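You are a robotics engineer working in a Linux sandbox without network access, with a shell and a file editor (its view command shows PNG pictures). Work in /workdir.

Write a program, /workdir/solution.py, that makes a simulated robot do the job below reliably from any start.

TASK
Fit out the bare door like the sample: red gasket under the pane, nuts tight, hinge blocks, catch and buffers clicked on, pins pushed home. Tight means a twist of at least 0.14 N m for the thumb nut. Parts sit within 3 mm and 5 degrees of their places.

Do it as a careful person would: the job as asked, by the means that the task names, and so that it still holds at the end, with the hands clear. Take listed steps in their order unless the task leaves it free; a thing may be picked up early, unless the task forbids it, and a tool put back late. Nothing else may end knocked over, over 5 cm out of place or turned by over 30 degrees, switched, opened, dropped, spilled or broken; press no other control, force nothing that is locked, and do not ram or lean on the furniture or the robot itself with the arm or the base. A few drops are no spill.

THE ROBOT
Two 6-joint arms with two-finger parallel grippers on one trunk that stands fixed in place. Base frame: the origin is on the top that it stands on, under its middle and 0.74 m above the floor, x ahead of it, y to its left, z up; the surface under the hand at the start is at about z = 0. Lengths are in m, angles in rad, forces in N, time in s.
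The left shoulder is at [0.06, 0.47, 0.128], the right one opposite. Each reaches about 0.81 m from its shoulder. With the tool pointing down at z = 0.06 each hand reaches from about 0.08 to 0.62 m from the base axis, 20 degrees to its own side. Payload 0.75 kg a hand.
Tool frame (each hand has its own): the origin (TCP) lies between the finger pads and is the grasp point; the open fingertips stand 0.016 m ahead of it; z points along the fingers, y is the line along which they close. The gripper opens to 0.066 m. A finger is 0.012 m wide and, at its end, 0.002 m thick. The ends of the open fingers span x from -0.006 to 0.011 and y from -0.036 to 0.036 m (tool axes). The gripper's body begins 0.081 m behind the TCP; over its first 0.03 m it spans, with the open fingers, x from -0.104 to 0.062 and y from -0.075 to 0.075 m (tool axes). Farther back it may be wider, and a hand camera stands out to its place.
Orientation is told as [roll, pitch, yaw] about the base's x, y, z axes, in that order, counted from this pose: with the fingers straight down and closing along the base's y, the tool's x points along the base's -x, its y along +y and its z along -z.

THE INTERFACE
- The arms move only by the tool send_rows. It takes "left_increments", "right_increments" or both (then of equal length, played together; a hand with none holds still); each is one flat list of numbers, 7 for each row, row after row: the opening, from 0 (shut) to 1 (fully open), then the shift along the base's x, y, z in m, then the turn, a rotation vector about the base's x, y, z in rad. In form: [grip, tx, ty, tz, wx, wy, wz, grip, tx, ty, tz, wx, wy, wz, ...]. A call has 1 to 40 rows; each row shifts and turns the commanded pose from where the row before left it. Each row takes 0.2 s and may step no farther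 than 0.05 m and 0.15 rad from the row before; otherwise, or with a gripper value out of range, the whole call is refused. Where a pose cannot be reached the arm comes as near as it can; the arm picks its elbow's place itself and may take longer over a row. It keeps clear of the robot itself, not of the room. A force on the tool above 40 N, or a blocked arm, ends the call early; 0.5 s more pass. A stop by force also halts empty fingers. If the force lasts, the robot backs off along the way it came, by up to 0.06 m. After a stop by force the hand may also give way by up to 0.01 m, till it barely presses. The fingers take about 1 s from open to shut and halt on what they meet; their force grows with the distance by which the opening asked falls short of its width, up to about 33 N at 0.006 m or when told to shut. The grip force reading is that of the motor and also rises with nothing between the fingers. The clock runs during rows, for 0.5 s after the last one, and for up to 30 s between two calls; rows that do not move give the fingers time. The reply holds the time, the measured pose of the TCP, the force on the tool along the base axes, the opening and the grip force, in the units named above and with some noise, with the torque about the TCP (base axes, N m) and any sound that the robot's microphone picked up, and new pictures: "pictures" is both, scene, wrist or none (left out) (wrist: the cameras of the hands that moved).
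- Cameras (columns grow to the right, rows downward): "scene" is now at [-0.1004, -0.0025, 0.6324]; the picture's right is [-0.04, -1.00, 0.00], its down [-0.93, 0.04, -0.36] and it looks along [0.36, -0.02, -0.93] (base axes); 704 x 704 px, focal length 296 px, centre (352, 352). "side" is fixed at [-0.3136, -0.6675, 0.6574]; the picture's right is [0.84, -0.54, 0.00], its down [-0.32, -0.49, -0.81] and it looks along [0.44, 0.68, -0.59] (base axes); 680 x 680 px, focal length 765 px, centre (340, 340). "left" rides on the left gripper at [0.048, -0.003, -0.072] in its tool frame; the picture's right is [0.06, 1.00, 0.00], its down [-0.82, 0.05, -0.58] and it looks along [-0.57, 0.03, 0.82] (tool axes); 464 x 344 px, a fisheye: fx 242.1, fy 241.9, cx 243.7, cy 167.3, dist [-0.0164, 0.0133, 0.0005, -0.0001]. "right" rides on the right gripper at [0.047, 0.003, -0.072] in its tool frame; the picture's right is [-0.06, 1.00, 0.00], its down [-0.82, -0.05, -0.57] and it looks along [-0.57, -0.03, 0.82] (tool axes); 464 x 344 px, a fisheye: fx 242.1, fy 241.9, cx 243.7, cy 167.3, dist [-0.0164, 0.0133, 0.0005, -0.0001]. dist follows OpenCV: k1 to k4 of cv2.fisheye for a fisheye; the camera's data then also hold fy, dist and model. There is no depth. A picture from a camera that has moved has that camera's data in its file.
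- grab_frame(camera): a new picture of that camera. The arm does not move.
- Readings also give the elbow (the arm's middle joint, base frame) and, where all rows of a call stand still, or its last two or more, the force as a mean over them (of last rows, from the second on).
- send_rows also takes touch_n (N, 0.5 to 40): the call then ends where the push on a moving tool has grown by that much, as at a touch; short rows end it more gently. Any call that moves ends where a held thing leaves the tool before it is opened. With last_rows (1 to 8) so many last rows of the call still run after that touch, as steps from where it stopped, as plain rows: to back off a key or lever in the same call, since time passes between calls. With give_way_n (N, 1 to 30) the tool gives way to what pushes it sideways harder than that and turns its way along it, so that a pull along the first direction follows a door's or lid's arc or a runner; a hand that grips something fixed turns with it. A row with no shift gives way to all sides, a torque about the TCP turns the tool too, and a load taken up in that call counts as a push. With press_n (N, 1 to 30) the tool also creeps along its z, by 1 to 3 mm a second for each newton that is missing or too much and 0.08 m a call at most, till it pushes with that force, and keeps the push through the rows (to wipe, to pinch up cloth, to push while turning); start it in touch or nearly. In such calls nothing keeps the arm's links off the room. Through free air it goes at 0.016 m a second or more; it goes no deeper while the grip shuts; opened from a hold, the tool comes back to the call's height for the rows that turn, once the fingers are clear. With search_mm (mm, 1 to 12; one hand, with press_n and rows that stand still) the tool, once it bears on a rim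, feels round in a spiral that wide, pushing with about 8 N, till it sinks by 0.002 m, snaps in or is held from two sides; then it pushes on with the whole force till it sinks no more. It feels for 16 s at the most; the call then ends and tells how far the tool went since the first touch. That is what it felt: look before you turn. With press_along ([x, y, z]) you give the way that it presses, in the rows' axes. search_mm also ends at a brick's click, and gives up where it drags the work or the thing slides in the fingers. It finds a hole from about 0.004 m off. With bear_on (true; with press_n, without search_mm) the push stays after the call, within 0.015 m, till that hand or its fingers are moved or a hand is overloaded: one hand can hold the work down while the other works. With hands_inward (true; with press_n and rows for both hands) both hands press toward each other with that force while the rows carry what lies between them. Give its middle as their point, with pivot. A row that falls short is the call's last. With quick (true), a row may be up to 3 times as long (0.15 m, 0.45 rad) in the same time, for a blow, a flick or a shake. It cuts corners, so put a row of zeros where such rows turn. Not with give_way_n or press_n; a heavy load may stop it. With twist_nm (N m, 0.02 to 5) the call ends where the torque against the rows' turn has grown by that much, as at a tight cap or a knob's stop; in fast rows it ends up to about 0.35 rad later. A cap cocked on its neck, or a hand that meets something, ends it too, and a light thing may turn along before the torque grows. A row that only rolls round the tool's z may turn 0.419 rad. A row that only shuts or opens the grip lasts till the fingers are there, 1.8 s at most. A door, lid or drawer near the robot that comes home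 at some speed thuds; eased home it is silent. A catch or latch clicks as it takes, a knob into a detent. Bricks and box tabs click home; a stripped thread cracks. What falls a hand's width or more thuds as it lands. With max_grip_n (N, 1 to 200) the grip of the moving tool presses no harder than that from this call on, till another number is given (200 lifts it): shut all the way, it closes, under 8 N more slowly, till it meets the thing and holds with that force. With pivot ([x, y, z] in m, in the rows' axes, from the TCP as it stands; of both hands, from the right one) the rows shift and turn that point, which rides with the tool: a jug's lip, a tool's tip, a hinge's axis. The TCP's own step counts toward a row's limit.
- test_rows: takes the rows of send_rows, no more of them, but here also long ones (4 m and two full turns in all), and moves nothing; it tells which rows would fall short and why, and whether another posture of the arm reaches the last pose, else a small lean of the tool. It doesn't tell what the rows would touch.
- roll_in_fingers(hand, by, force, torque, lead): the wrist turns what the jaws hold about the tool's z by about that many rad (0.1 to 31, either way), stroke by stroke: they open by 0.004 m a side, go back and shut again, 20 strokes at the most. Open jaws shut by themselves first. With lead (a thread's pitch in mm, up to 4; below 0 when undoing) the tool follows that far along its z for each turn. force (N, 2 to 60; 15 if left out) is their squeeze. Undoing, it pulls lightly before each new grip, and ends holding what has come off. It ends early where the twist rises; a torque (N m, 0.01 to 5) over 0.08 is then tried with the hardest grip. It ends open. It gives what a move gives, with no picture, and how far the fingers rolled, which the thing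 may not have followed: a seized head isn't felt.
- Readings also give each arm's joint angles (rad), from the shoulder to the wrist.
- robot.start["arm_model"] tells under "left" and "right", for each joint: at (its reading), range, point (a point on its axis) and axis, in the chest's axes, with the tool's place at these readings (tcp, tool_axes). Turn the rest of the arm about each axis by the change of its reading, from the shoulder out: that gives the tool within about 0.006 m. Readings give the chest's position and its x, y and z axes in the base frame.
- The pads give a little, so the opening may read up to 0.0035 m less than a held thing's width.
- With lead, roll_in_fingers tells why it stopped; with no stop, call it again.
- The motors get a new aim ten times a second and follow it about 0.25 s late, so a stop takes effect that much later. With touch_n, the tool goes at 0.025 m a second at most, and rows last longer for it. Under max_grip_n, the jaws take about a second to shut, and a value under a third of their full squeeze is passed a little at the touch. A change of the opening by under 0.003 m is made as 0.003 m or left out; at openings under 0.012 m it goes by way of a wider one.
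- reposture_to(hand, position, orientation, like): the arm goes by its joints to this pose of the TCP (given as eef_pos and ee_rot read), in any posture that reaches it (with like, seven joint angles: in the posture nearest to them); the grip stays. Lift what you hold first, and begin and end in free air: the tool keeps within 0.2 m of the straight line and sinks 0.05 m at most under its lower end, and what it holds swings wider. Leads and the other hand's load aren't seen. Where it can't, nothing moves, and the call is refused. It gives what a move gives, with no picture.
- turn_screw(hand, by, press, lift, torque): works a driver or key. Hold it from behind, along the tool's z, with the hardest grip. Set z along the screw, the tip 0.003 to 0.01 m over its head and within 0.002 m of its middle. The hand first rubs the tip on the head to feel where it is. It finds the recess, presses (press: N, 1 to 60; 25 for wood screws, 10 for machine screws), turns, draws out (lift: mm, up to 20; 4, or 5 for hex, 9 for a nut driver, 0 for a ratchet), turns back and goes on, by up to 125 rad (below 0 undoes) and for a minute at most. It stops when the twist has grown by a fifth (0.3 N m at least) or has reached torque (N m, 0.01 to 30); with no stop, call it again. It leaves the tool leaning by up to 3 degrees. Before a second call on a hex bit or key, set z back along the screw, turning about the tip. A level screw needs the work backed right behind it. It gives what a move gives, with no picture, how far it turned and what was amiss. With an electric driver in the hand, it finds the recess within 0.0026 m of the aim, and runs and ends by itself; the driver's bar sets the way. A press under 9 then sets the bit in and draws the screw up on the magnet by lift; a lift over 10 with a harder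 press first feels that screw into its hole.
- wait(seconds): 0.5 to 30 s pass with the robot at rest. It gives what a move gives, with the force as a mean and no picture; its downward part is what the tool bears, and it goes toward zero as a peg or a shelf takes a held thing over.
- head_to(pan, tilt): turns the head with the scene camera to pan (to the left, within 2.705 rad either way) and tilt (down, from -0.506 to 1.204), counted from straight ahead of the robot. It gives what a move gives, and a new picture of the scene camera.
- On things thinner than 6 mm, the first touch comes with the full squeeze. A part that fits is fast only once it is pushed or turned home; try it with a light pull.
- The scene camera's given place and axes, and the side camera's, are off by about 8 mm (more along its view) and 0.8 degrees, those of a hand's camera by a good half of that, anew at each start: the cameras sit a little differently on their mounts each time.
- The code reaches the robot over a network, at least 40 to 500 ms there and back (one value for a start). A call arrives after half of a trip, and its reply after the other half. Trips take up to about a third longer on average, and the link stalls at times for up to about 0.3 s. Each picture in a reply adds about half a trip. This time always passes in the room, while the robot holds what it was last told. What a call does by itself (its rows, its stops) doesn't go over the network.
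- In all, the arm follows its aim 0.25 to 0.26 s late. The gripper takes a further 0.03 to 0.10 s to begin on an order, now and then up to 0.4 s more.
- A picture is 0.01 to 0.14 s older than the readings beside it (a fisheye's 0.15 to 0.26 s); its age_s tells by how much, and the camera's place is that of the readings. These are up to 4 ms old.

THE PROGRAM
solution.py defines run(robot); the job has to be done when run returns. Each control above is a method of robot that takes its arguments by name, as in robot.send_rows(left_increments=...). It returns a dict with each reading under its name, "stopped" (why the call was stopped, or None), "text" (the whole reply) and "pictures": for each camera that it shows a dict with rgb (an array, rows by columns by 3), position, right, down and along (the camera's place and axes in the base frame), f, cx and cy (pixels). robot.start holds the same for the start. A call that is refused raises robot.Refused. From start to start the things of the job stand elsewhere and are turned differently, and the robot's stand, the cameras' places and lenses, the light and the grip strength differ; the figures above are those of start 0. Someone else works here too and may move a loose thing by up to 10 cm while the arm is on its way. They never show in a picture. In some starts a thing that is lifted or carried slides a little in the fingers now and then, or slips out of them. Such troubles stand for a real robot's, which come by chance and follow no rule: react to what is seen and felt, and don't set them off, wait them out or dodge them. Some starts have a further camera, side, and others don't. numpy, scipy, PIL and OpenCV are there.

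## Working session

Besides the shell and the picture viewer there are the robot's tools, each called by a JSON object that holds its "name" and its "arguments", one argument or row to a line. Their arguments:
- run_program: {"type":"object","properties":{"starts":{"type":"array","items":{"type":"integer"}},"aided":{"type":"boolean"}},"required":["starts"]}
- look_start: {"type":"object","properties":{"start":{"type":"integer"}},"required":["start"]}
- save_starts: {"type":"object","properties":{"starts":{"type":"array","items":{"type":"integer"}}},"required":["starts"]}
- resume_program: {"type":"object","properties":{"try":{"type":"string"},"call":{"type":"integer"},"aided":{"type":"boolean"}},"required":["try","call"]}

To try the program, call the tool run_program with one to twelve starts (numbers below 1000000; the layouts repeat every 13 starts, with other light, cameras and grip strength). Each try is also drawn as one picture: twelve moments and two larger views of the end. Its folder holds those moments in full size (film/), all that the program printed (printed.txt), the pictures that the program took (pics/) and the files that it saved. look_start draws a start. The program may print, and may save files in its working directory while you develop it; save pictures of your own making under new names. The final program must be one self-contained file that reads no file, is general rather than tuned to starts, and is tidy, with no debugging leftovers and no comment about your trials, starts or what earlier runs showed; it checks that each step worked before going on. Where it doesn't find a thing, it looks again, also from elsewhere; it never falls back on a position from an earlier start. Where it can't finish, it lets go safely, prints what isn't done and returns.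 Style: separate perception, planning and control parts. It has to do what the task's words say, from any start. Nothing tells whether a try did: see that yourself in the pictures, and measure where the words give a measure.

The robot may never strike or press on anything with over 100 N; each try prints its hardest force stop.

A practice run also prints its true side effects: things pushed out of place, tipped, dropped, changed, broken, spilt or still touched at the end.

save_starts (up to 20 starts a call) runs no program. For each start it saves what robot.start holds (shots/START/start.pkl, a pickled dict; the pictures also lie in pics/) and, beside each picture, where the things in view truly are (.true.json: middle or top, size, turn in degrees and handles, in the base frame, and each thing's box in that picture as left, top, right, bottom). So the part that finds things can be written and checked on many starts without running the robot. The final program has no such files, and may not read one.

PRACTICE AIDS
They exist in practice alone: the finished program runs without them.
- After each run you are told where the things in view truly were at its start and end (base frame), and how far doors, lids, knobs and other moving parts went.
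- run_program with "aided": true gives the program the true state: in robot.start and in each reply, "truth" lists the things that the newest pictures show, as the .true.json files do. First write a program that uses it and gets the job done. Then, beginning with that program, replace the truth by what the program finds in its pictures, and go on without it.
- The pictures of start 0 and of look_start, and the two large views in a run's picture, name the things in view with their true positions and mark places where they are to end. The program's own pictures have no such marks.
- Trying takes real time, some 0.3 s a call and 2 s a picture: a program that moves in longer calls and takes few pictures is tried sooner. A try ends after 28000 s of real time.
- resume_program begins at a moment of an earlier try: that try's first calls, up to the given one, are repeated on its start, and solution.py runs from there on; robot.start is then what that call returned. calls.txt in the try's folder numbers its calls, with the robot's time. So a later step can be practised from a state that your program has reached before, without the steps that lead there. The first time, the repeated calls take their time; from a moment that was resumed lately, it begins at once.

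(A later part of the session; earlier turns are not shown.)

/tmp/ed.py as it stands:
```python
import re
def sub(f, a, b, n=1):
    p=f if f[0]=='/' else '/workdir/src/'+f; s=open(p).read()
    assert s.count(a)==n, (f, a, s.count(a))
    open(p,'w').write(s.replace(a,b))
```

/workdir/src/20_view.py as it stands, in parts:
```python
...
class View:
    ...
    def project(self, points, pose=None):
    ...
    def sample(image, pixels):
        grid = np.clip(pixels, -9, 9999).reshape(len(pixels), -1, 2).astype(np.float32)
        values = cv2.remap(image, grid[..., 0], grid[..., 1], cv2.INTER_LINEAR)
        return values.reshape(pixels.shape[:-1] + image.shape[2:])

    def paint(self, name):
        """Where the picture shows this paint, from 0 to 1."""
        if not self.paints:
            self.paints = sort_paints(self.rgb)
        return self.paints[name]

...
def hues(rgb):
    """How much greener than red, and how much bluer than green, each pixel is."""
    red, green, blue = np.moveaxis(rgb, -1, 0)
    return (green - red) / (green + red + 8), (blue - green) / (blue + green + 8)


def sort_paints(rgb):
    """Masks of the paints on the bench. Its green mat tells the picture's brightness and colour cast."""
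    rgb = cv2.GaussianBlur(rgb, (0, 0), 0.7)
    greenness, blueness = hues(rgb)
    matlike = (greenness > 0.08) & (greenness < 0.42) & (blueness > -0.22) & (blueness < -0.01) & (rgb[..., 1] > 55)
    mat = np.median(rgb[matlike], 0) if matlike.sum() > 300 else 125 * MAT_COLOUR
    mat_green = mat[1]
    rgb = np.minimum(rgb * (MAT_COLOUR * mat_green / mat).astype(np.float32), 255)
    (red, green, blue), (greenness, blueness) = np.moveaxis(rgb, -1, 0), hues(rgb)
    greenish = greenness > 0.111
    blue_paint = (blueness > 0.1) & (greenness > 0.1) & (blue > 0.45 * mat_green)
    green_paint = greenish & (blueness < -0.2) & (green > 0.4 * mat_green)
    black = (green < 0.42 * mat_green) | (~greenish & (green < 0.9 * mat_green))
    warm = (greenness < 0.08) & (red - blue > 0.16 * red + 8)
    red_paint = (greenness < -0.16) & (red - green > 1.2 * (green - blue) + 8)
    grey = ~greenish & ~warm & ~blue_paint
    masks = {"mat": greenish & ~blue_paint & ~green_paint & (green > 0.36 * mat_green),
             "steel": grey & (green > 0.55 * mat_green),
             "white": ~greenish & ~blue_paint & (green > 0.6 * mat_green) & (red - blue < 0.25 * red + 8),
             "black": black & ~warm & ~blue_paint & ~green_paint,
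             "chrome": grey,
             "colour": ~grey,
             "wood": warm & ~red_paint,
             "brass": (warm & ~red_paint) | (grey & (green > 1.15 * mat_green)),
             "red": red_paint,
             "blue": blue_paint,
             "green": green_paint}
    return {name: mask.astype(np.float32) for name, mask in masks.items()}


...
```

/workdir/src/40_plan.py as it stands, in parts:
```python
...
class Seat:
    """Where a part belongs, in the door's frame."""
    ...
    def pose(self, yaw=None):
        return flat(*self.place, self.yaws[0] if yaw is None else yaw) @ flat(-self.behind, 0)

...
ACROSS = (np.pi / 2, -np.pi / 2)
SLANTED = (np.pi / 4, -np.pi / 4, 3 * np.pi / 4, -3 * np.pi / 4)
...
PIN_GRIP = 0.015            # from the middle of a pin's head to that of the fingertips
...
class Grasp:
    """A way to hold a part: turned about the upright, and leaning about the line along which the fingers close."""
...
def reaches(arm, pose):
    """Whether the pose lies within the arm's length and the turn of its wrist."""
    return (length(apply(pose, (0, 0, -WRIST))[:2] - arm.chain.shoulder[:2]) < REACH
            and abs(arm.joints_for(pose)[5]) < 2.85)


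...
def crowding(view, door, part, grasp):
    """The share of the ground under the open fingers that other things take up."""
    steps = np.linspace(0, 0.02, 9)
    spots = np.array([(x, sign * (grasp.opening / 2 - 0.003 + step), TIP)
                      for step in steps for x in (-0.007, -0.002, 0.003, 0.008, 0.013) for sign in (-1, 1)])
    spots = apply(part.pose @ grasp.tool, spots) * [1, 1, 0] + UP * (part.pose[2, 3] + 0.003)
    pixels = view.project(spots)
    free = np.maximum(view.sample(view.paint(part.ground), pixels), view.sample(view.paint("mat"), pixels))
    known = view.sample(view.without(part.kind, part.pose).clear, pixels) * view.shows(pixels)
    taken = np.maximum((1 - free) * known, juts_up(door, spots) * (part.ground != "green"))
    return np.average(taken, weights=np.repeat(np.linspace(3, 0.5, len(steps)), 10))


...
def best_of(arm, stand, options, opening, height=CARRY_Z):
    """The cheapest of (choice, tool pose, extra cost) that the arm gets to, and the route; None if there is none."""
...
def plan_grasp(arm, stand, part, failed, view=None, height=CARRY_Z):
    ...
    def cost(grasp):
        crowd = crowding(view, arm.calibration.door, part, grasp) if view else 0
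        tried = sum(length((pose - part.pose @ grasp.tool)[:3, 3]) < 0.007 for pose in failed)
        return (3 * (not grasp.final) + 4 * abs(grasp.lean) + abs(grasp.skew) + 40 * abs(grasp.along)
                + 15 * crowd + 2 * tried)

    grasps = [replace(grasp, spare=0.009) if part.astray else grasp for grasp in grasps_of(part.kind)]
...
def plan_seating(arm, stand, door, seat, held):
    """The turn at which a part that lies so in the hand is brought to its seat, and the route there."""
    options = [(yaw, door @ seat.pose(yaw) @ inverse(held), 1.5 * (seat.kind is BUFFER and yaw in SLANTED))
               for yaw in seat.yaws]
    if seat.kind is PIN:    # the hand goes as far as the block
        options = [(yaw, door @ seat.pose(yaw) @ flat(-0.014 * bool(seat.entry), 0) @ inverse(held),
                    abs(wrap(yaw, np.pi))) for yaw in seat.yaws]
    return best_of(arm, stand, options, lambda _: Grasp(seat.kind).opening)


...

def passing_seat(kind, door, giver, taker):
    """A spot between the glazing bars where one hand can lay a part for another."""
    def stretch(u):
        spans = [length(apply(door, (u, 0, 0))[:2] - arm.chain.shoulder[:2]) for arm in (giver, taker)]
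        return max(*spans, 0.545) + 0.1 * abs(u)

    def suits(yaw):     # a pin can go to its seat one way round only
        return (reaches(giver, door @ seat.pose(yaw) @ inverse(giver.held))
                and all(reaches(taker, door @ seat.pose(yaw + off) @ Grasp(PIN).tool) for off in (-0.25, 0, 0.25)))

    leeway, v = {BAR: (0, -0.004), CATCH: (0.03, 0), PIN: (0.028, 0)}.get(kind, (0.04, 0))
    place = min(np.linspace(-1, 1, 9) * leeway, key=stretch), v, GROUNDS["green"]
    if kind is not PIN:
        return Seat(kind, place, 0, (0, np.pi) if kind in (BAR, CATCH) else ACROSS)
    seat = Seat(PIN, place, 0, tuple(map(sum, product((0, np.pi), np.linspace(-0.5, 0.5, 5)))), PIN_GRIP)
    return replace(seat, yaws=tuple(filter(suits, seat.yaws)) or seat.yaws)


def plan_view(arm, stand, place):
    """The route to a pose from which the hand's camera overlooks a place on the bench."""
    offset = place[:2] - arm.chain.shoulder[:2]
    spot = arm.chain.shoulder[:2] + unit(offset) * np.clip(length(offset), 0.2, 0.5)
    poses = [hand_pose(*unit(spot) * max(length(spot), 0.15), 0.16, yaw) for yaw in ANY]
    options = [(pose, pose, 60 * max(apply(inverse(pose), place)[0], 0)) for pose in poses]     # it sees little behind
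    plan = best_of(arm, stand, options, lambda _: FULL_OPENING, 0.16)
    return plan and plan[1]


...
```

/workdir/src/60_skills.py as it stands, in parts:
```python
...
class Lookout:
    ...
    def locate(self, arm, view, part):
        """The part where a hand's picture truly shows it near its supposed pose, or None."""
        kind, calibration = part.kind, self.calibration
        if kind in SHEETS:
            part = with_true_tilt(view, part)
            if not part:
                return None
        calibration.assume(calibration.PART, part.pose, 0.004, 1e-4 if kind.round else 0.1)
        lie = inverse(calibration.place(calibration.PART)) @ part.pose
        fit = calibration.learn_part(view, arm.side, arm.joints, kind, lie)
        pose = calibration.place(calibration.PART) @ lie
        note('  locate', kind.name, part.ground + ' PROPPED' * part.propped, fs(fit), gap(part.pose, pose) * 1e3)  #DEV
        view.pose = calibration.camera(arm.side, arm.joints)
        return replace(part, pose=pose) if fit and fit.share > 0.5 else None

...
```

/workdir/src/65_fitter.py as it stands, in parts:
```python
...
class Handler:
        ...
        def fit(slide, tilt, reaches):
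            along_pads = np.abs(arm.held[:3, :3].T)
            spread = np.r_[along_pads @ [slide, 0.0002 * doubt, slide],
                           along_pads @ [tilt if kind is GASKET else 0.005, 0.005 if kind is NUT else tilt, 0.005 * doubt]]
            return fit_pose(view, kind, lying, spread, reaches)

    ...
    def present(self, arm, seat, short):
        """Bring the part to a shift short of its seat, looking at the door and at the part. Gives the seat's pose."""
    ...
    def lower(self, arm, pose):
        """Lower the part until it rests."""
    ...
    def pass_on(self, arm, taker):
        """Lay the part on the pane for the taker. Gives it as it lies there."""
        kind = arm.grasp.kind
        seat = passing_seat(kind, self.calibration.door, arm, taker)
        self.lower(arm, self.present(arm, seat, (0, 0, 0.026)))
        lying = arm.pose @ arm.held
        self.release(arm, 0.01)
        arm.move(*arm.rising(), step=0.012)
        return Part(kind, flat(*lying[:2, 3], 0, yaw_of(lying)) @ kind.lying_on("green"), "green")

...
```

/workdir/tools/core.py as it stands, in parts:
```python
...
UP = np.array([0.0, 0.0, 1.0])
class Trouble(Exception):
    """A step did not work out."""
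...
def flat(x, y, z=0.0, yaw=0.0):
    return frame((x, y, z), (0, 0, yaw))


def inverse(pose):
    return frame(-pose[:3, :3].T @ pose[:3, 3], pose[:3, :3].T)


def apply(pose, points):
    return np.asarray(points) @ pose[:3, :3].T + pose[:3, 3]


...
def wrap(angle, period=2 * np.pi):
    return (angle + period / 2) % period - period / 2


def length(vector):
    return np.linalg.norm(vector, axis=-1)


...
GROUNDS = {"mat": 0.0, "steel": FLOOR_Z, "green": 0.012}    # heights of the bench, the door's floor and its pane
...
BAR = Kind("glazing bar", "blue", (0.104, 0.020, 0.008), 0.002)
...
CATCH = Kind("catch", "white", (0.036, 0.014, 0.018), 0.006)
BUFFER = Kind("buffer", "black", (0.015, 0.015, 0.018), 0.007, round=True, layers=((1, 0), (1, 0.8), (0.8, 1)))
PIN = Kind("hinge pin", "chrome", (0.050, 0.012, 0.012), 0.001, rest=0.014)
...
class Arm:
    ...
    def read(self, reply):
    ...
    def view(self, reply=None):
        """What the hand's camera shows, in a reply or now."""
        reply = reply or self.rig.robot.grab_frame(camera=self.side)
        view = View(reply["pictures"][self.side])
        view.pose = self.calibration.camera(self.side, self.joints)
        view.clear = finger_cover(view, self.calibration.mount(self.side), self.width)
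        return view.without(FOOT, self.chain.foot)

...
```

View /workdir/view/a.png

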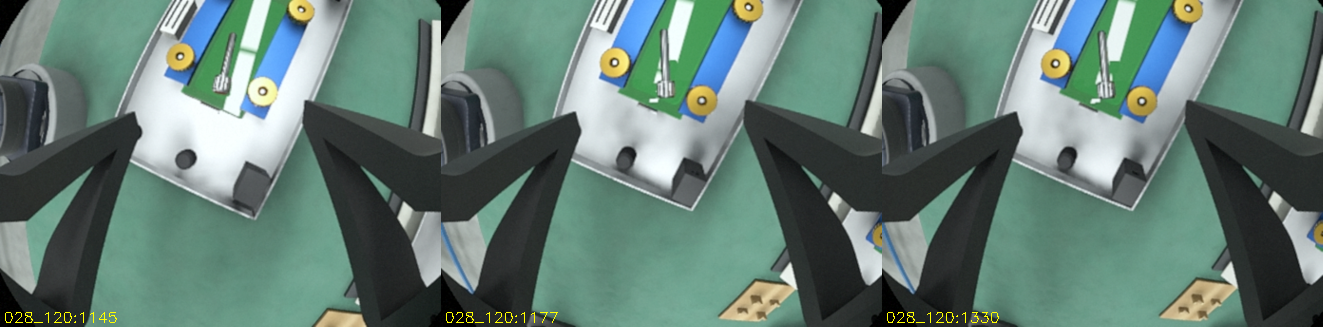

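```bash
cd /workdir; cat > /tmp/e2.py <<'EOF'
exec(open('/tmp/ed.py').read())
# --- colours
sub('20_view.py', """    rgb = cv2.GaussianBlur(rgb, (0, 0), 0.7)
    greenness, blueness = hues(rgb)
""", """    rgb = cv2.GaussianBlur(rgb, (0, 0), 0.7)
    greenness, blueness = hues(rgb)
    washed_out = (rgb[..., 2] > 242) & (blueness > 0.01)
""")
sub('20_view.py', """    blue_paint = (blueness > 0.1) & (greenness > 0.1) & (blue > 0.45 * mat_green)
""", """    blue_paint = (greenness > 0.1) & (washed_out | ((blueness > 0.1) & (blue > 0.45 * mat_green))
                                      | ((blueness > 0.22) & (blue > 0.25 * mat_green)))
""")
sub('60_skills.py', "if fit and fit.share > 0.5 else None", "if fit and fit.share > (0.4 if kind is CATCH else 0.5) else None")
# --- crowding
sub('40_plan.py', """    spots = apply(part.pose @ grasp.tool, spots) * [1, 1, 0] + UP * (part.pose[2, 3] + 0.003)
    pixels = view.project(spots)
    free = np.maximum(view.sample(view.paint(part.ground), pixels), view.sample(view.paint("mat"), pixels))
""", """    spots = apply(part.pose @ replace(grasp, lean=0).tool, spots) * [1, 1, 0] + UP * (part.pose[2, 3] + 0.003)
    pixels = view.project(spots)
    bare = (part.ground, "white" if part.ground == "green" else "mat")  # the pane mirrors the lamps
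    free = np.max([view.sample(view.paint(name), pixels) for name in bare], axis=0)
""")
sub('40_plan.py', """        return (3 * (not grasp.final) + 4 * abs(grasp.lean) + abs(grasp.skew) + 40 * abs(grasp.along)
                + 15 * crowd + 2 * tried)
""", """        return ((8 if part.ground == "green" else 3) * (not grasp.final) + 4 * abs(grasp.lean) + abs(grasp.skew)
                + 40 * abs(grasp.along) + 15 * crowd + 2 * tried)
""")
# --- passing
sub('40_plan.py', """    options = [(yaw, door @ seat.pose(yaw) @ inverse(held), 1.5 * (seat.kind is BUFFER and yaw in SLANTED))
               for yaw in seat.yaws]
    if seat.kind is PIN:    # the hand goes as far as the block
        options = [(yaw, door @ seat.pose(yaw) @ flat(-0.014 * bool(seat.entry), 0) @ inverse(held),
                    abs(wrap(yaw, np.pi))) for yaw in seat.yaws]
""", """    short = flat(-0.014 * (seat.kind is PIN and seat.entry > 0), 0)     # the hand goes only as far as the block
    options = [(yaw, door @ seat.pose(yaw) @ short @ inverse(held), 1.5 * (seat.kind is BUFFER and yaw in SLANTED))
               for yaw in seat.yaws]
""")
s = open('/workdir/src/40_plan.py').read()
a, b = s.index('def passing_seat'), s.index('def plan_view')
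s = s[:a] + '''def plan_passing(giver, taker, stand, door):
    """A seat between the glazing bars where one hand can lay its part for another, and the route there."""
    def option(u, yaw, swing):
        seat = Seat(kind, (u, v, GROUNDS["green"]), 0, (yaw + swing,), PIN_GRIP * (kind is PIN))
        spans = [length(apply(door, seat.place)[:2] - arm.chain.shoulder[:2]) for arm in (giver, taker)]
        wrong_way = kind is PIN and not all(reaches(taker, door @ seat.pose(yaw + swing + off) @ Grasp(PIN).tool)
                                            for off in (-0.25, 0, 0.25))
        cost = 100 * max(*spans, 0.545) + 10 * abs(u) + 3 * abs(swing) + 20 * wrong_way
        return seat, door @ seat.pose() @ inverse(giver.held), cost

    kind, shares = giver.grasp.kind, np.linspace(-1, 1, 5)
    leeway, v, slant = {BAR: (0, -0.004, 0), CATCH: (0.03, 0, 0.3), PIN: (0.028, 0, 0.5)}.get(kind, (0.04, 0, 0.3))
    yaws = (0, np.pi) if kind in (BAR, CATCH, PIN) else ACROSS
    options = [option(*way) for way in product(np.unique(leeway * shares), yaws, np.unique(slant * shares))]
    return best_of(giver, stand, options, lambda _: Grasp(kind).opening)


''' + s[b:]
open('/workdir/src/40_plan.py', 'w').write(s)
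sub('65_fitter.py', """        kind = arm.grasp.kind
        seat = passing_seat(kind, self.calibration.door, arm, taker)
        self.lower(arm, self.present(arm, seat, (0, 0, 0.026)))
""", """        kind, plan = arm.grasp.kind, plan_passing(arm, taker, self.stand, self.calibration.door)
        if not plan:
            self.failed.append(self.origin.pose @ arm.grasp.tool)
            raise Trouble(f"the {arm.side} hand cannot lay it on the pane")
        self.lower(arm, self.present(arm, plan[0], (0, 0, 0.026)))
""")
EOF
python3 /tmp/e2.py; grep -n "passing_seat" -r src exp tools | head
```

```text
tools/core.py:1043:def passing_seat(kind, door, giver, taker):
tools/core.py:1765:        seat = passing_seat(kind, self.calibration.door, arm, taker)
```

```bash
cd /workdir && wc -l src/*.py && cat src/65_fitter.py
```

```text
   226 src/10_base.py
   294 src/20_view.py
   124 src/30_calib.py
   188 src/35_parts.py
   266 src/40_plan.py
   313 src/50_control.py
   173 src/60_skills.py
   563 src/65_fitter.py
   136 src/70_job.py
  2283 total


# ======================================================================================================
# Control: handling the parts
# ======================================================================================================

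class Lost(Trouble):
    """A part is not where it should be. If it has strayed, `part` tells about where to look for it."""

    def __init__(self, message, part=None):
        super().__init__(message)
        self.part = part


class Handler:
    """Picks parts up, watches them in the hand and sets them down."""

    # Offsets, along and across, at which a part is tried on its guides, one after the other.
    TRIALS = [(0, 0)] * 3 + [(radius * np.cos(angle), radius * np.sin(angle))
                             for radius, count in ((0.0011, 6), (0.002, 7))
                             for angle in 2 * np.pi * 0.43 * np.arange(count)]

    def __init__(self, rig, lookout):
        self.rig, self.lookout, self.calibration = rig, lookout, rig.calibration
        self.stand = lookout.bench.stand
        self.failed = []        # tool poses at which no part came into the hand
        self.origin = None      # the held part as it lay on level ground

    def close_in(self, arm, part):
        """Bring the open hand over a part, following it if it is moved. Gives the part and the grasp."""
        kind = part.kind
        for _ in range(4):
            arm.opening, place = FULL_OPENING, part.pose[:3, 3]
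            plan = plan_grasp(arm, self.stand, part, self.failed, height=0.11)
            view = arm.look(*plan[1]) if plan else None
            part = view and self.lookout.recognise(arm, view, part)
            if not part:
                view, part = self.lookout.look_for(arm, kind, place)
            if not part:
                raise Lost(f"the {kind.name} is not where it was seen")
            plan = plan_grasp(arm, self.stand, part, self.failed, view)
            if not plan:
                raise Trouble(f"the {kind.name} is out of the {arm.side} hand's reach")
            grasp, route = plan
            note('  grasp turn %.0f lean %.1f at %.0f %.0f crowd %.2f' % (np.degrees(grasp.turn), grasp.lean, grasp.along * 1e3, grasp.across * 1e3, crowding(view, self.calibration.door, part, grasp)), len(route))  #DEV
            arm.opening, goal = grasp.opening, part.pose @ grasp.tool
            self.failed.append(goal)
            above = hover(goal, goal[2, 3] + max(kind.size[2] - kind.tips + 0.012, 0.025))
            found = self.lookout.locate(arm, arm.look(*route, above), part)
            if found:
                return found, grasp
        raise Lost(f"the {kind.name} cannot be made out")

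    def take(self, arm, part):
        self.rig.other(arm).park()
        self.rig.robot.tag = 'take ' + part.kind.name; note('TAKE', arm.side, part.kind.name, part.pose[:3, 3] * 1e3)  #DEV
        part, grasp = self.close_in(arm, part)
        kind, goal = part.kind, raised(part.pose @ grasp.tool, arm.overhang)
        arm.aim(goal, FINGERTIPS, (0.018 if part.astray else 0.005) * UP)
        if not (arm.descend(FINGERTIPS, goal) and self.pinch(arm, grasp)):
            raise Lost(f"the fingers do not get round the {kind.name}", part)
        note('  gripped w %.1f' % (arm.width * 1e3), 'miss', arm.miss(goal) * 1e3, 'F', arm.force)  #DEV
        planned = inverse(replace(grasp, skew=0).tool)
        arm.held = nudged(planned, gap(planned, inverse(arm.pose) @ part.pose) * [1, 0, 1, 0, 1, 0])
        if kind.round:
            arm.held = arm.held @ flat(0, 0, 0, grasp.turn)
        if not self.origin or not (part.astray or (kind in SHEETS and not grasp.final)):
            self.origin = replace(part, pose=arm.pose @ arm.held)
        arm.grasp = grasp
        self.lookout.bench.forget(part)
        view = arm.look(*arm.rising(), step=0.02)
        self.check_hold(arm, view, doubt=10 if part.astray else 4)
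        self.failed.pop()

    @staticmethod
    def pinch(arm, grasp):
        """Shut the fingers; again and a little higher if they catch something under a flat part as well."""
        for _ in range(3):
            arm.grip(0)
            note('  pinch w %.1f' % (arm.width * 1e3))  #DEV
            if grasp.kind not in SHEETS or arm.width < grasp.width + 0.001:
                return True
            arm.grip(grasp.opening)
            arm.steer(FINGERTIPS, raised(arm.pose, 0.002))
        return False

    def check_hold(self, arm, view, doubt=1):
        """See that the part is still in the hand, and how it lies there."""
        def fit(slide, tilt, reaches):
            along_pads = np.abs(arm.held[:3, :3].T)
            spread = np.r_[along_pads @ [slide, 0.0002 * doubt, slide],
                           along_pads @ [tilt if kind is GASKET else 0.005, 0.005 if kind is NUT else tilt, 0.005 * doubt]]
            return fit_pose(view, kind, lying, spread, reaches)

        kind, lying = arm.grasp.kind, arm.pose @ arm.held
        still, slid = fit(0.00025 * doubt, 0.005 * doubt, (4, 3, 2)), fit(0.004, 0.15, (14, 7, 4, 2))
        note('  held', *('| %s %s' % (' '.join(fs(f).split(' ', 4)[:4]), f.values * 1e3 if f else '') for f in (still, slid)), 'w %.1f' % (arm.width * 1e3))  #DEV
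        if arm.width < min(0.6 * arm.grasp.width, arm.grasp.width - 0.004):
            arm.grasp = None
            raise Lost(f"the {kind.name} has left the hand", Part(kind, flat(*lying[:2, 3], 0, yaw_of(lying)), "mat"))
        margin = 0.08
        if on_door(self.calibration.door, lying[:3, 3], 0.03):  # shadows there mislead, and it is as pale as the catch
            margin = np.inf if kind is CATCH else 0.3
        if slid and slid.share > 0.8 and (not still or still.surprise > 25 or slid.share > still.share + margin):
            note('  SLID')  #DEV
            arm.held = arm.held @ nudged(np.eye(4), slid.values)
        elif still and still.share > 0.8:
            arm.held = arm.held @ nudged(np.eye(4), still.values)

    def goal(self, arm, pose):
        """The tool's pose that has the held part at a pose in the door's frame."""
        return self.calibration.door @ pose @ inverse(arm.held)

    def short_of(self, arm, pose):
        """The held part's place in the frame of its seat."""
        return (inverse(self.calibration.door @ pose) @ arm.pose @ arm.held)[:3, 3]

    def present(self, arm, seat, short):
        """Bring the part to a shift short of its seat, looking at the door and at the part. Gives the seat's pose."""
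        self.rig.robot.tag = 'place ' + seat.kind.name; note('PLACE', arm.side, seat)  #DEV
        for _ in range(3):
            plan = plan_seating(arm, self.stand, self.calibration.door, seat, arm.held)
            if not plan:
                raise Trouble(f"the {arm.side} hand cannot get there")
            pose = seat.pose(plan[0])
            near = pose @ frame(short)
            if self.glance(arm, *plan[1][:-1], hover(self.goal(arm, near))) and self.glance(arm, self.goal(arm, near)):
                return pose
            self.lookout.find_door(arm)
        raise Trouble("the door cannot be made out")

    def glance(self, arm, *goals):
        view = arm.look(*goals, step=0.03 if len(goals) > 1 else 0.015)
        seen = self.lookout.see_door(arm, view)
        self.check_hold(arm, view)
        return seen

    def enter(self, arm, seat, pose):
        """Lower the part onto its guides, trying beside the spot until it goes in."""
        depth = min(0.45 * seat.entry, 0.0035)
        for number, trial in enumerate(self.TRIALS):
            if number % 5 == 1:
                self.calibration.doubt(self.calibration.DOOR, 0.001, 0.01)
                self.glance(arm, self.goal(arm, raised(pose, seat.entry + 0.01)))
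            if number == 2 and seat.kind not in (GASKET, PANE):
                self.feel_guides(arm, seat, pose)
            foot, rim = arm.held[:3, 3], self.goal(arm, pose @ frame((*trial, seat.entry)))
            if number < 3 or number % 5 == 1:
                arm.aim(rim, foot, 0.003 * UP)
            else:
                arm.steer(foot, raised(rim, 0.003))
            entered = arm.sink(foot, raised(rim, -depth))
            note('  enter', np.array(trial) * 1e3, 'at', self.short_of(arm, pose) * 1e3, 'tilt', arm.miss(rim)[3:] * 1e3, 'F', arm.force)  #DEV
            if entered:
                return
        raise Trouble("it does not go in")

    def feel_guides(self, arm, seat, pose):
        """Set the part down on top of its guides, well beside the spot, to learn how low it truly hangs."""
        foot = arm.held[:3, 3]
        top = self.goal(arm, frame((0, -0.0045 * np.sign(seat.place[1] + 1e-6), seat.entry)) @ pose)
        arm.move(raised(arm.pose, 0.012), step=0.006)
        arm.aim(top, foot, 0.008 * UP)
        if not arm.sink(foot, raised(top, -0.005)):
            error = self.short_of(arm, pose)[2] + 0.0005 - seat.entry
            note('  FELT error %.1f' % (error * 1e3))  #DEV
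            arm.held = arm.held @ frame((0, 0, -error))
        arm.move(raised(arm.pose, 0.006), step=0.006)

    def lower(self, arm, pose):
        """Lower the part until it rests."""
        for _ in range(8):
            height = self.short_of(arm, pose)[2]
            arm.move(self.goal(arm, raised(pose, max(height - 0.007, -0.002))), step=0.003)
            note('  lower', self.short_of(arm, pose) * 1e3, 'F', arm.force)  #DEV
            now = self.short_of(arm, pose)[2]
            if now < 0 or arm.force[2] > 18 or (height - now < 0.001 and (height < 0.004 or arm.force[2] > 8)):
                break
        if arm.force[2] > 18:
            arm.press(5)

    @staticmethod
    def release(arm, spare=0.008):
        opening, arm.grasp = arm.grasp.width + spare, None
        arm.grip(opening)

    def look_over(self, arm, seat):
        """Bring the empty hand to above a seat, and look down at the door."""
        here, door = arm.pose, self.calibration.door
        route = [raised(here, 0.02)] * int(here[2, 3] < 0.07) + [arm.lifted(0.09)]
        if length(apply(door, seat.place)[:2] - here[:2, 3]) > 0.06:
            plan = plan_seating(arm, self.stand, door, seat, inverse(Grasp(seat.kind).tool))
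            if not plan:
                raise Trouble(f"the {arm.side} hand cannot get there")
            arm.move(*plan[1])
            route = [arm.lifted(0.09)]
        return self.lookout.look_at_door(arm, *route, step=0.012)

    def pass_on(self, arm, taker):
        """Lay the part on the pane for the taker. Gives it as it lies there."""
        kind, plan = arm.grasp.kind, plan_passing(arm, taker, self.stand, self.calibration.door)
        if not plan:
            self.failed.append(self.origin.pose @ arm.grasp.tool)
            raise Trouble(f"the {arm.side} hand cannot lay it on the pane")
        self.lower(arm, self.present(arm, plan[0], (0, 0, 0.026)))
        lying = arm.pose @ arm.held
        self.release(arm, 0.01)
        arm.move(*arm.rising(), step=0.012)
        return Part(kind, flat(*lying[:2, 3], 0, yaw_of(lying)) @ kind.lying_on("green"), "green")

    def put_back(self, arm):
        """Lay the part down where it was taken from. Gives it as it lies there."""
        goal = self.origin.pose @ inverse(arm.held)
        route = plan_route(arm, self.stand, goal, arm.opening)
        if route:
            arm.move(*route, hover(goal, goal[2, 3] + 0.015))
            arm.aim(goal, FINGERTIPS, 0.005 * UP)
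        else:
            goal = raised(arm.pose, -(arm.pose @ arm.held)[2, 3])
        arm.sink(FINGERTIPS, raised(goal, 0.001))
        self.release(arm)
        arm.move(*arm.rising(), step=0.012)
        return self.origin


# ======================================================================================================
# Control: fitting the parts
#
# Each way of fitting has two steps: put, which leaves the held part on its seat, and finish, which makes
# it fast and checks it, and may be repeated.
# ======================================================================================================

class Laying(Handler):
    """The gasket, the pane and the glazing bars."""

    def put(self, arm, seat):
        pose = self.present(arm, seat, (0, 0, max(seat.entry + 0.007, STUD_Z + 0.006 - seat.place[2])))
        self.calibration.window_open = False
        self.enter(arm, seat, pose)
        self.lower(arm, pose)
        along, _, height = self.short_of(arm, pose)
        if height > (0.008 if abs(along) < 0.0016 else 0.0012):     # it may have slid off onto a guide
            raise Trouble("it does not go down")
        self.release(arm)

    @staticmethod
    def beds(kind, twist):
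        """Whether a part that is seen this far off its seat lies flat between its guides."""
        play = 0.0027 if kind is BAR else 0.0017
        higher_end = twist[2] + abs(twist[4]) * kind.size[0] / 2
        return higher_end < 0.0022 and np.all(np.abs(twist) < [play, play, 0.0045, 0.08, 0.07, 0.05])

    def finish(self, arm, seat):
        view = self.look_over(arm, seat)
        for again in (False, True):
            if again:
                view = self.lookout.look_at_door(arm, self.lookout.over_door(arm, 0, 0.03, 0.1, -0.7))
            pose = self.calibration.door @ seat.pose()
            fit = fit_pose(view, seat.kind, pose, [0.002, 0.002, 0.002, 0.03, 0.03, 0.03], (8, 4, 2))
            note('  SEATED', fs(fit), fit.values * 1e3 if fit else '')  #DEV
            if fit and fit.share > 0.55 and fit.gaps <= 1 and self.beds(seat.kind, fit.values):
                return
        pose = pose @ nudged(np.eye(4), fit.values if fit else np.zeros(6))
        raise Lost("it does not lie in its place", Part(seat.kind, pose, "steel", propped=True))


class Clicking(Handler):
    """The hinge blocks, the catch and the buffers."""

    def snaps(self, arm, forces):
        """Press down, harder each time, until a snap is heard."""
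        for force in forces:
            if self.rig.heard("snap"):
                break
            arm.press(force)
            note('  press', force, 'z %.1f' % (1e3 * arm.pose[2, 3]), 'F', arm.force)  #DEV
        arm.press(1)
        return self.rig.heard("snap")

    def put(self, arm, seat):
        pose = self.present(arm, seat, (0, 0, 0.018))
        self.rig.sounds.clear()
        self.enter(arm, seat, pose)
        self.snaps(arm, (15, 21))
        note('  relaxed', self.short_of(arm, pose) * 1e3, 'F', arm.force)  #DEV
        self.release(arm, 0.007)

    def finish(self, arm, seat):
        """If it has not snapped on yet, press it from above with shut fingers."""
        self.look_over(arm, seat)
        if not self.rig.heard("snap"):
            top = apply(self.calibration.door @ seat.pose(), (0, 0, seat.kind.size[2] + arm.overhang))
            goal = hand_pose(*top, yaw_of(arm.pose @ FINGERS_DOWN)) @ frame(-FINGERTIPS)
            arm.opening = 0
            arm.move(raised(goal, 0.015), step=0.012)
            snapped = arm.touch(raised(goal, 0.002)) and self.snaps(arm, (21, 27, 33))
            note('  pressed from above', snapped, arm.miss(goal) * 1e3)  #DEV
            arm.move(*arm.rising(), step=0.015)
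            if not snapped:
                raise Lost("it does not snap on", Part(seat.kind, self.calibration.door @ seat.pose(), "steel"))


class Screwing(Handler):
    """The thumb nuts. Twists are counted beyond the drag of the wrist and of the thread."""

    TIGHT, AMPLE = 0.14, 0.2    # N m; weak fingers slip before the twist is ample, and then try several times
    TURNS = 6                   # about as many lie between the thread's start and the glazing bar
    OPENING = 0.034

    def __init__(self, rig, lookout):
        super().__init__(rig, lookout)
        self.stroke = None      # the least and the greatest roll of the wrist
        self.turned, self.drags, self.twists, self.stiff = 0.0, [0.07], [], False

    def put(self, arm, seat):
        self.present(arm, seat, (0, 0, 0.02))
        self.stroke = first, last = plan_stroke(arm, self.stand)
        note('  stroke %.2f %.2f' % (first, last))  #DEV
        if last - first < 1.5:
            raise Trouble("there is no room to turn it")
        arm.roll_to(min(first + 2.6, last), still=1)
        arm.find_axis(first)
        pose = seat.pose(yaw_of(inverse(self.calibration.door) @ arm.pose @ arm.held))
        self.glance(arm, self.goal(arm, raised(pose, 0.02)))
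        self.enter(arm, seat, pose)
        if self.short_of(arm, pose)[2] > 0.0058 and arm.force[2] < 5:
            arm.steer(arm.held[:3, 3], self.goal(arm, raised(pose, 0.004)))
        arm.ease_off()
        arm.grasp, self.turned, self.twists, self.stiff = None, 0.0, [], False

    @property
    def tight(self):
        best = max(self.twists, default=0)
        return best > self.AMPLE or len(self.twists) >= (3 if best > 1.2 * self.TIGHT else 5)

    def finish(self, arm, seat):
        """Run the nut down its stud, stroke by stroke, and tighten it."""
        def say(text): note('  ', text, (inverse(self.calibration.door @ seat.pose()) @ arm.pose @ frame((0, 0, TIP)))[:3, 3] * 1e3 - [0, 0, arm.overhang * 1e3], 'lean', arm.pose[:2, 2] * 1e3, 'roll %.2f' % arm.roll, 'F', arm.force, 'Tz %.3f' % arm.torque[2], 'w %.1f' % (arm.width * 1e3))  #DEV
        say('rests')  #DEV
        if not self.grips(arm) and self.height(arm, seat) is None:
            raise Lost("it is not on its stud", Part(NUT, self.calibration.door @ seat.pose(), "steel"))
        first, last = self.stroke
        for _ in range(int(2 * np.pi * (self.TURNS + 2) / (last - first)) + 7):
            if self.tight:
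                break
            if not self.grips(arm):
                self.grip_anew(arm, seat, first)
                say('regripped')  #DEV
            if not self.stiff:
                self.stiff = bool(arm.roll_to(last, 0.2, twist_nm=0.1)["stopped"])
                say('stopped' if self.stiff else 'turned')  #DEV
                self.drags += [arm.torque[2]] * (not self.stiff)
            if self.stiff and arm.roll < last - 0.5:
                self.tighten(arm)
            self.turned += arm.roll - first
            self.let_go(arm, seat)
        else:
            raise Trouble("it does not get tight")
        height = self.height(arm, seat)
        note('  SEATED turns %.2f' % (self.turned / 2 / np.pi), 'twists', np.array(self.twists) * 1e3)  #DEV
        if self.turned < 2 * np.pi * (self.TURNS - 0.7) and (height is None or height > 0.0025):
            self.twists = []
            raise Trouble("it jams before it is down")
        if max(self.twists) < self.TIGHT:
            print(f"The {seat} slips in the fingers at {max(self.twists):.2f} N m.")

    @staticmethod
    def grips(arm):
        return arm.opening == 0 and arm.width > 0.6 * NUT.size[0]

    def height(self, arm, seat):
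        """Look from above how high the nut stands over the glazing bar. None if it is not on its stud."""
        arm.opening = self.OPENING
        view = self.look_over(arm, seat)
        for again in (False, True):
            if again:
                view = self.lookout.look_at_door(arm, hover(arm.pose @ flat(0.015, 0), 0.11))
            pose = raised(self.calibration.door @ seat.pose(), 0.002)
            fit = fit_pose(view, NUT, pose, [3e-4, 3e-4, 0.004, 0.005, 0.005, 0], (8, 4, 2))
            note('  nut height', fs(fit), fit.values * 1e3 + [0, 0, 2, 0, 0, 0] if fit else '')  #DEV
            if fit and fit.share > 0.5:
                return 0.002 + fit.values[2]
        return None

    def tips_over_bar(self, arm, seat, height, point):
        """The upright pose that has a point of the tool on the stud's axis, at a height over the glazing bar."""
        place = apply(self.calibration.door, seat.place) + UP * (height + arm.overhang)
        return hand_pose(*place, yaw_of(arm.pose @ FINGERS_DOWN)) @ frame(-point)

    def let_go(self, arm, seat):
        """Open the fingers and lift them well off the glazing bar; first off the nut if they have slipped from it."""
        arm.ease_off()
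        if not self.grips(arm):
            arm.move(raised(arm.pose, 0.02), step=0.008)
        arm.grip(self.OPENING)
        rise = arm.miss(self.tips_over_bar(arm, seat, 0.011, TIP * UP))[2]
        if rise > 0.003:
            arm.steer(TIP * UP, raised(arm.pose, rise))

    def grip_anew(self, arm, seat, roll):
        """Roll back, and shut the fingers round the nut again, wherever the door has crept.

        To spin it, it is taken on the wrist's axis; to tighten it, deep in the middle of the pads."""
        self.calibration.doubt(self.calibration.DOOR, 0.001, 0.01)
        if not self.lookout.see_door(arm, arm.view(arm.roll_to(roll, still=2, pictures="wrist"))):
            self.look_over(arm, seat)
        point, height = (FINGERTIPS, 0.005) if self.stiff else (TIP * UP, 0.0065)
        goal = self.tips_over_bar(arm, seat, height, point)
        miss = arm.miss(goal, point)
        lean = miss[3:5] - arm.fine_turns(miss[:3], miss[5], point)[1]
        if length(lean) > 0.03 or length(miss[:2]) > 0.006 or miss[2] < -0.02:
            arm.move(raised(arm.pose, max(0.018 + miss[2], 0)), step=0.008)
            arm.aim(goal, point, 0.018 * UP)
            arm.steer(point, raised(goal, 0.016))
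        for _ in range(4):
            miss = arm.miss(goal, point)
            note('    centre', miss * 1e3)  #DEV
            if length(miss[:2]) < 0.0009 and abs(miss[2]) < 0.0025:
                break
            arm.steer(point, raised(goal, -miss[2] * (abs(miss[2]) < 0.0025)))
        arm.grip(0)
        if not self.grips(arm):
            raise Trouble("the fingers miss it")

    def tighten(self, arm):
        """Turn on in small steps, until the twist is ample or the fingers have slipped over one of the nut's edges."""
        felt, twist = [], 0.0
        while len(felt) < 17 and twist < self.AMPLE and arm.roll < 2.95 and self.grips(arm):
            arm.roll_to(arm.roll + 0.04, still=1)
            felt.append(arm.torque[2] - np.median(self.drags))
            twist = max(twist, np.sum(felt[-3:]) / 3)
        note('   felt', np.round(np.array(felt) * 1e2).astype(int), 'twist %.3f' % twist, 'drag %.3f' % np.median(self.drags), 'w %.1f' % (arm.width * 1e3))  #DEV
        if twist > 0.09:
            self.twists.append(twist)
        elif self.grips(arm) and not self.twists:
            self.stiff = False


class Pinning(Handler):
    """The hinge pins. The other hand holds the loose door down while a pin is pushed."""

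    def __init__(self, rig, lookout):
        super().__init__(rig, lookout)
        self.shortfall = 0.0    # how far the pin has still to go
        self.trials = cycle(self.TRIALS[2:])

    @staticmethod
    def bears(arm):
        return arm.pose[2, 3] < 0.07 and arm.force[2] > 10

    def hold_door(self, arm, seat):
        """Press the door down by its other hinge block, unless the hand does so already."""
        for force in (18, 15, 12):
            if self.bears(arm):
                break
            door = self.calibration.door
            plan = plan_hold(arm, self.stand, door, seat)
            if not plan:
                break
            arm.opening = 0
            self.lookout.see_door(arm, arm.look(*plan[1], raised(plan[0], 0.02)))
            goal = raised(self.calibration.door @ inverse(door) @ plan[0], arm.overhang)
            arm.move(raised(goal, 0.005), step=0.008)
            arm.press(force, rows=12, bear_on=True)
            note('  helper miss', arm.miss(goal) * 1e3, 'F', arm.force, 'joints', arm.joints)  #DEV
        if not self.bears(arm):
            raise Trouble("no hand can hold the door down")

    def free_door(self, arm):
        """Lift the hand off the door. If the door comes along, the fingers have snagged and are stood upright first."""
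        if self.bears(arm):
            arm.press(1)
            resting = arm.pose
            arm.move(raised(resting @ frame((0, 0, -0.02)), 0.01), step=0.012, still=2)
            note('  lifted F', arm.force)  #DEV
            if arm.force[2] < -6:
                arm.move(resting, step=0.012)
                self.rig.other(arm).park()
                upright = hand_pose(*apply(resting, FINGERTIPS), yaw_of(resting @ FINGERS_DOWN)) @ frame(-FINGERTIPS)
                arm.move(raised(upright, 0.006), raised(upright, 0.025), step=0.012)
        arm.park()

    def shove(self, arm, along, forces, distance):
        """Push along a line with one force after the other, until the hand has gone the distance or is barred."""
        start, back, steered = arm.pose, arm.STILL, arm.STILL
        for number, force in enumerate(forces):
            arm.press(force, along, 10, back)
            steered, miss = steered + back, arm.miss(start, FINGERTIPS)
            gone = -miss[:3] @ along
            back = np.r_[miss[:3] + gone * along, 0, 0, miss[5]]
            note('  shove', force, 'gone %.1f' % (1e3 * gone), miss[:3] * -1e3, 'F', arm.force, 'helper', self.rig.other(arm).force, 'turn', miss[3:] * -1e3)  #DEV
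            if gone > distance or (number and gone < 0.0015):
                break
        arm.press(1, along, aside=-steered)

    def put(self, arm, seat):
        """Find the hole with the pin's tip, and push the pin in as far as the fingers let it."""
        pose = self.present(arm, seat, (-seat.entry - 0.006, 0, 0))
        for trial in ((0, 0), next(self.trials), next(self.trials)):
            self.hold_door(self.rig.other(arm), seat)
            self.glance(arm, arm.pose)
            tip, along = apply(arm.held, (PIN_TIP, 0, PIN.size[2] / 2)), (self.calibration.door @ pose)[:3, 0]
            rim = self.goal(arm, pose @ frame((-seat.entry, *trial)))
            arm.aim(rim, tip, -0.004 * along)
            for depth in (-0.002, -0.001, 0.004):
                arm.steer(tip, frame(depth * along) @ rim)
                note('  pin at', depth * 1e3, -arm.miss(rim, tip) @ np.kron(np.eye(2), (self.calibration.door @ pose)[:3, :3]) * 1e3, 'F', arm.force)  #DEV
            self.shove(arm, along, (7, 9, 11, 13, 14, 15), 0.017 + arm.miss(rim, tip)[:3] @ along)
            self.calibration.doubt(self.calibration.DOOR, 0.003, 0.02)
            seen = self.glance(arm, arm.pose)
            self.shortfall = -self.short_of(arm, pose)[0]
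            note('  pin short', self.short_of(arm, pose) * 1e3, seen)  #DEV
            if self.shortfall < seat.entry - (0.009 if seen else 0.016):
                self.release(arm)
                return
            arm.move(self.goal(arm, pose @ flat(-seat.entry - 0.007, 0)), step=0.004)
        self.free_door(self.rig.other(arm))     # the pin may have turned in the fingers, so it is taken anew
        raise Lost("it does not go in", self.pass_on(arm, arm))

    def finish(self, arm, seat):
        """Push the pin home, harder each time, until it is seen to be there."""
        for forces in ((9, 13), (12, 15), (15, 18)):
            self.push(arm, seat, forces)
            self.shortfall = self.measure(arm, seat)
            if self.shortfall < 0.002:
                return
        raise Trouble("it does not go home")

    def push(self, arm, seat, forces):
        """Push the pin from behind its head with shut fingers. The hand stays low, under the other one."""
        def behind():
            pose = self.calibration.door @ seat.pose() @ flat(-0.036 - self.shortfall, 0, arm.overhang)
            return pose @ Grasp(PIN).tool

        helper, along = self.rig.other(arm), (self.calibration.door @ seat.pose())[:3, 0]
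        arm.move(raised(arm.pose, 0.018), step=0.009)
        arm.opening = 0
        arm.move(*[hover(behind())] * (not self.bears(helper)), raised(behind(), 0.018), step=0.02)
        self.hold_door(helper, seat)
        arm.aim(behind(), FINGERTIPS, 0.005 * UP)
        arm.steer(FINGERTIPS, behind())
        note('  behind', arm.miss(behind()) * 1e3, 'F', arm.force)  #DEV
        self.shove(arm, along, forces, self.shortfall + 0.01)
        back = frame(-0.005 * along) @ arm.pose
        arm.move(back, raised(back, 0.02), step=0.008)
        self.free_door(helper)

    def measure(self, arm, seat):
        """How far the pin has still to go."""
        self.look_over(arm, seat)
        arm.opening = FULL_OPENING
        for again in (False, True):
            if again:
                self.lookout.find_door(arm)
            plan = plan_pin_view(arm, self.stand, self.calibration.door, seat)
            if not plan:
                raise Trouble("it cannot be looked at")
            view = self.lookout.look_at_door(arm, *plan[1], plan[0])
            shortfall = pin_shortfall(view, self.calibration.door @ seat.pose())
            note('  SEATED shortfall %.1f' % (shortfall * 1e3 if shortfall is not None else np.nan))  #DEV
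            if shortfall is not None:
                return shortfall
        raise Lost("it is not in its block", Part(PIN, self.calibration.door @ seat.pose(), "steel"))
```

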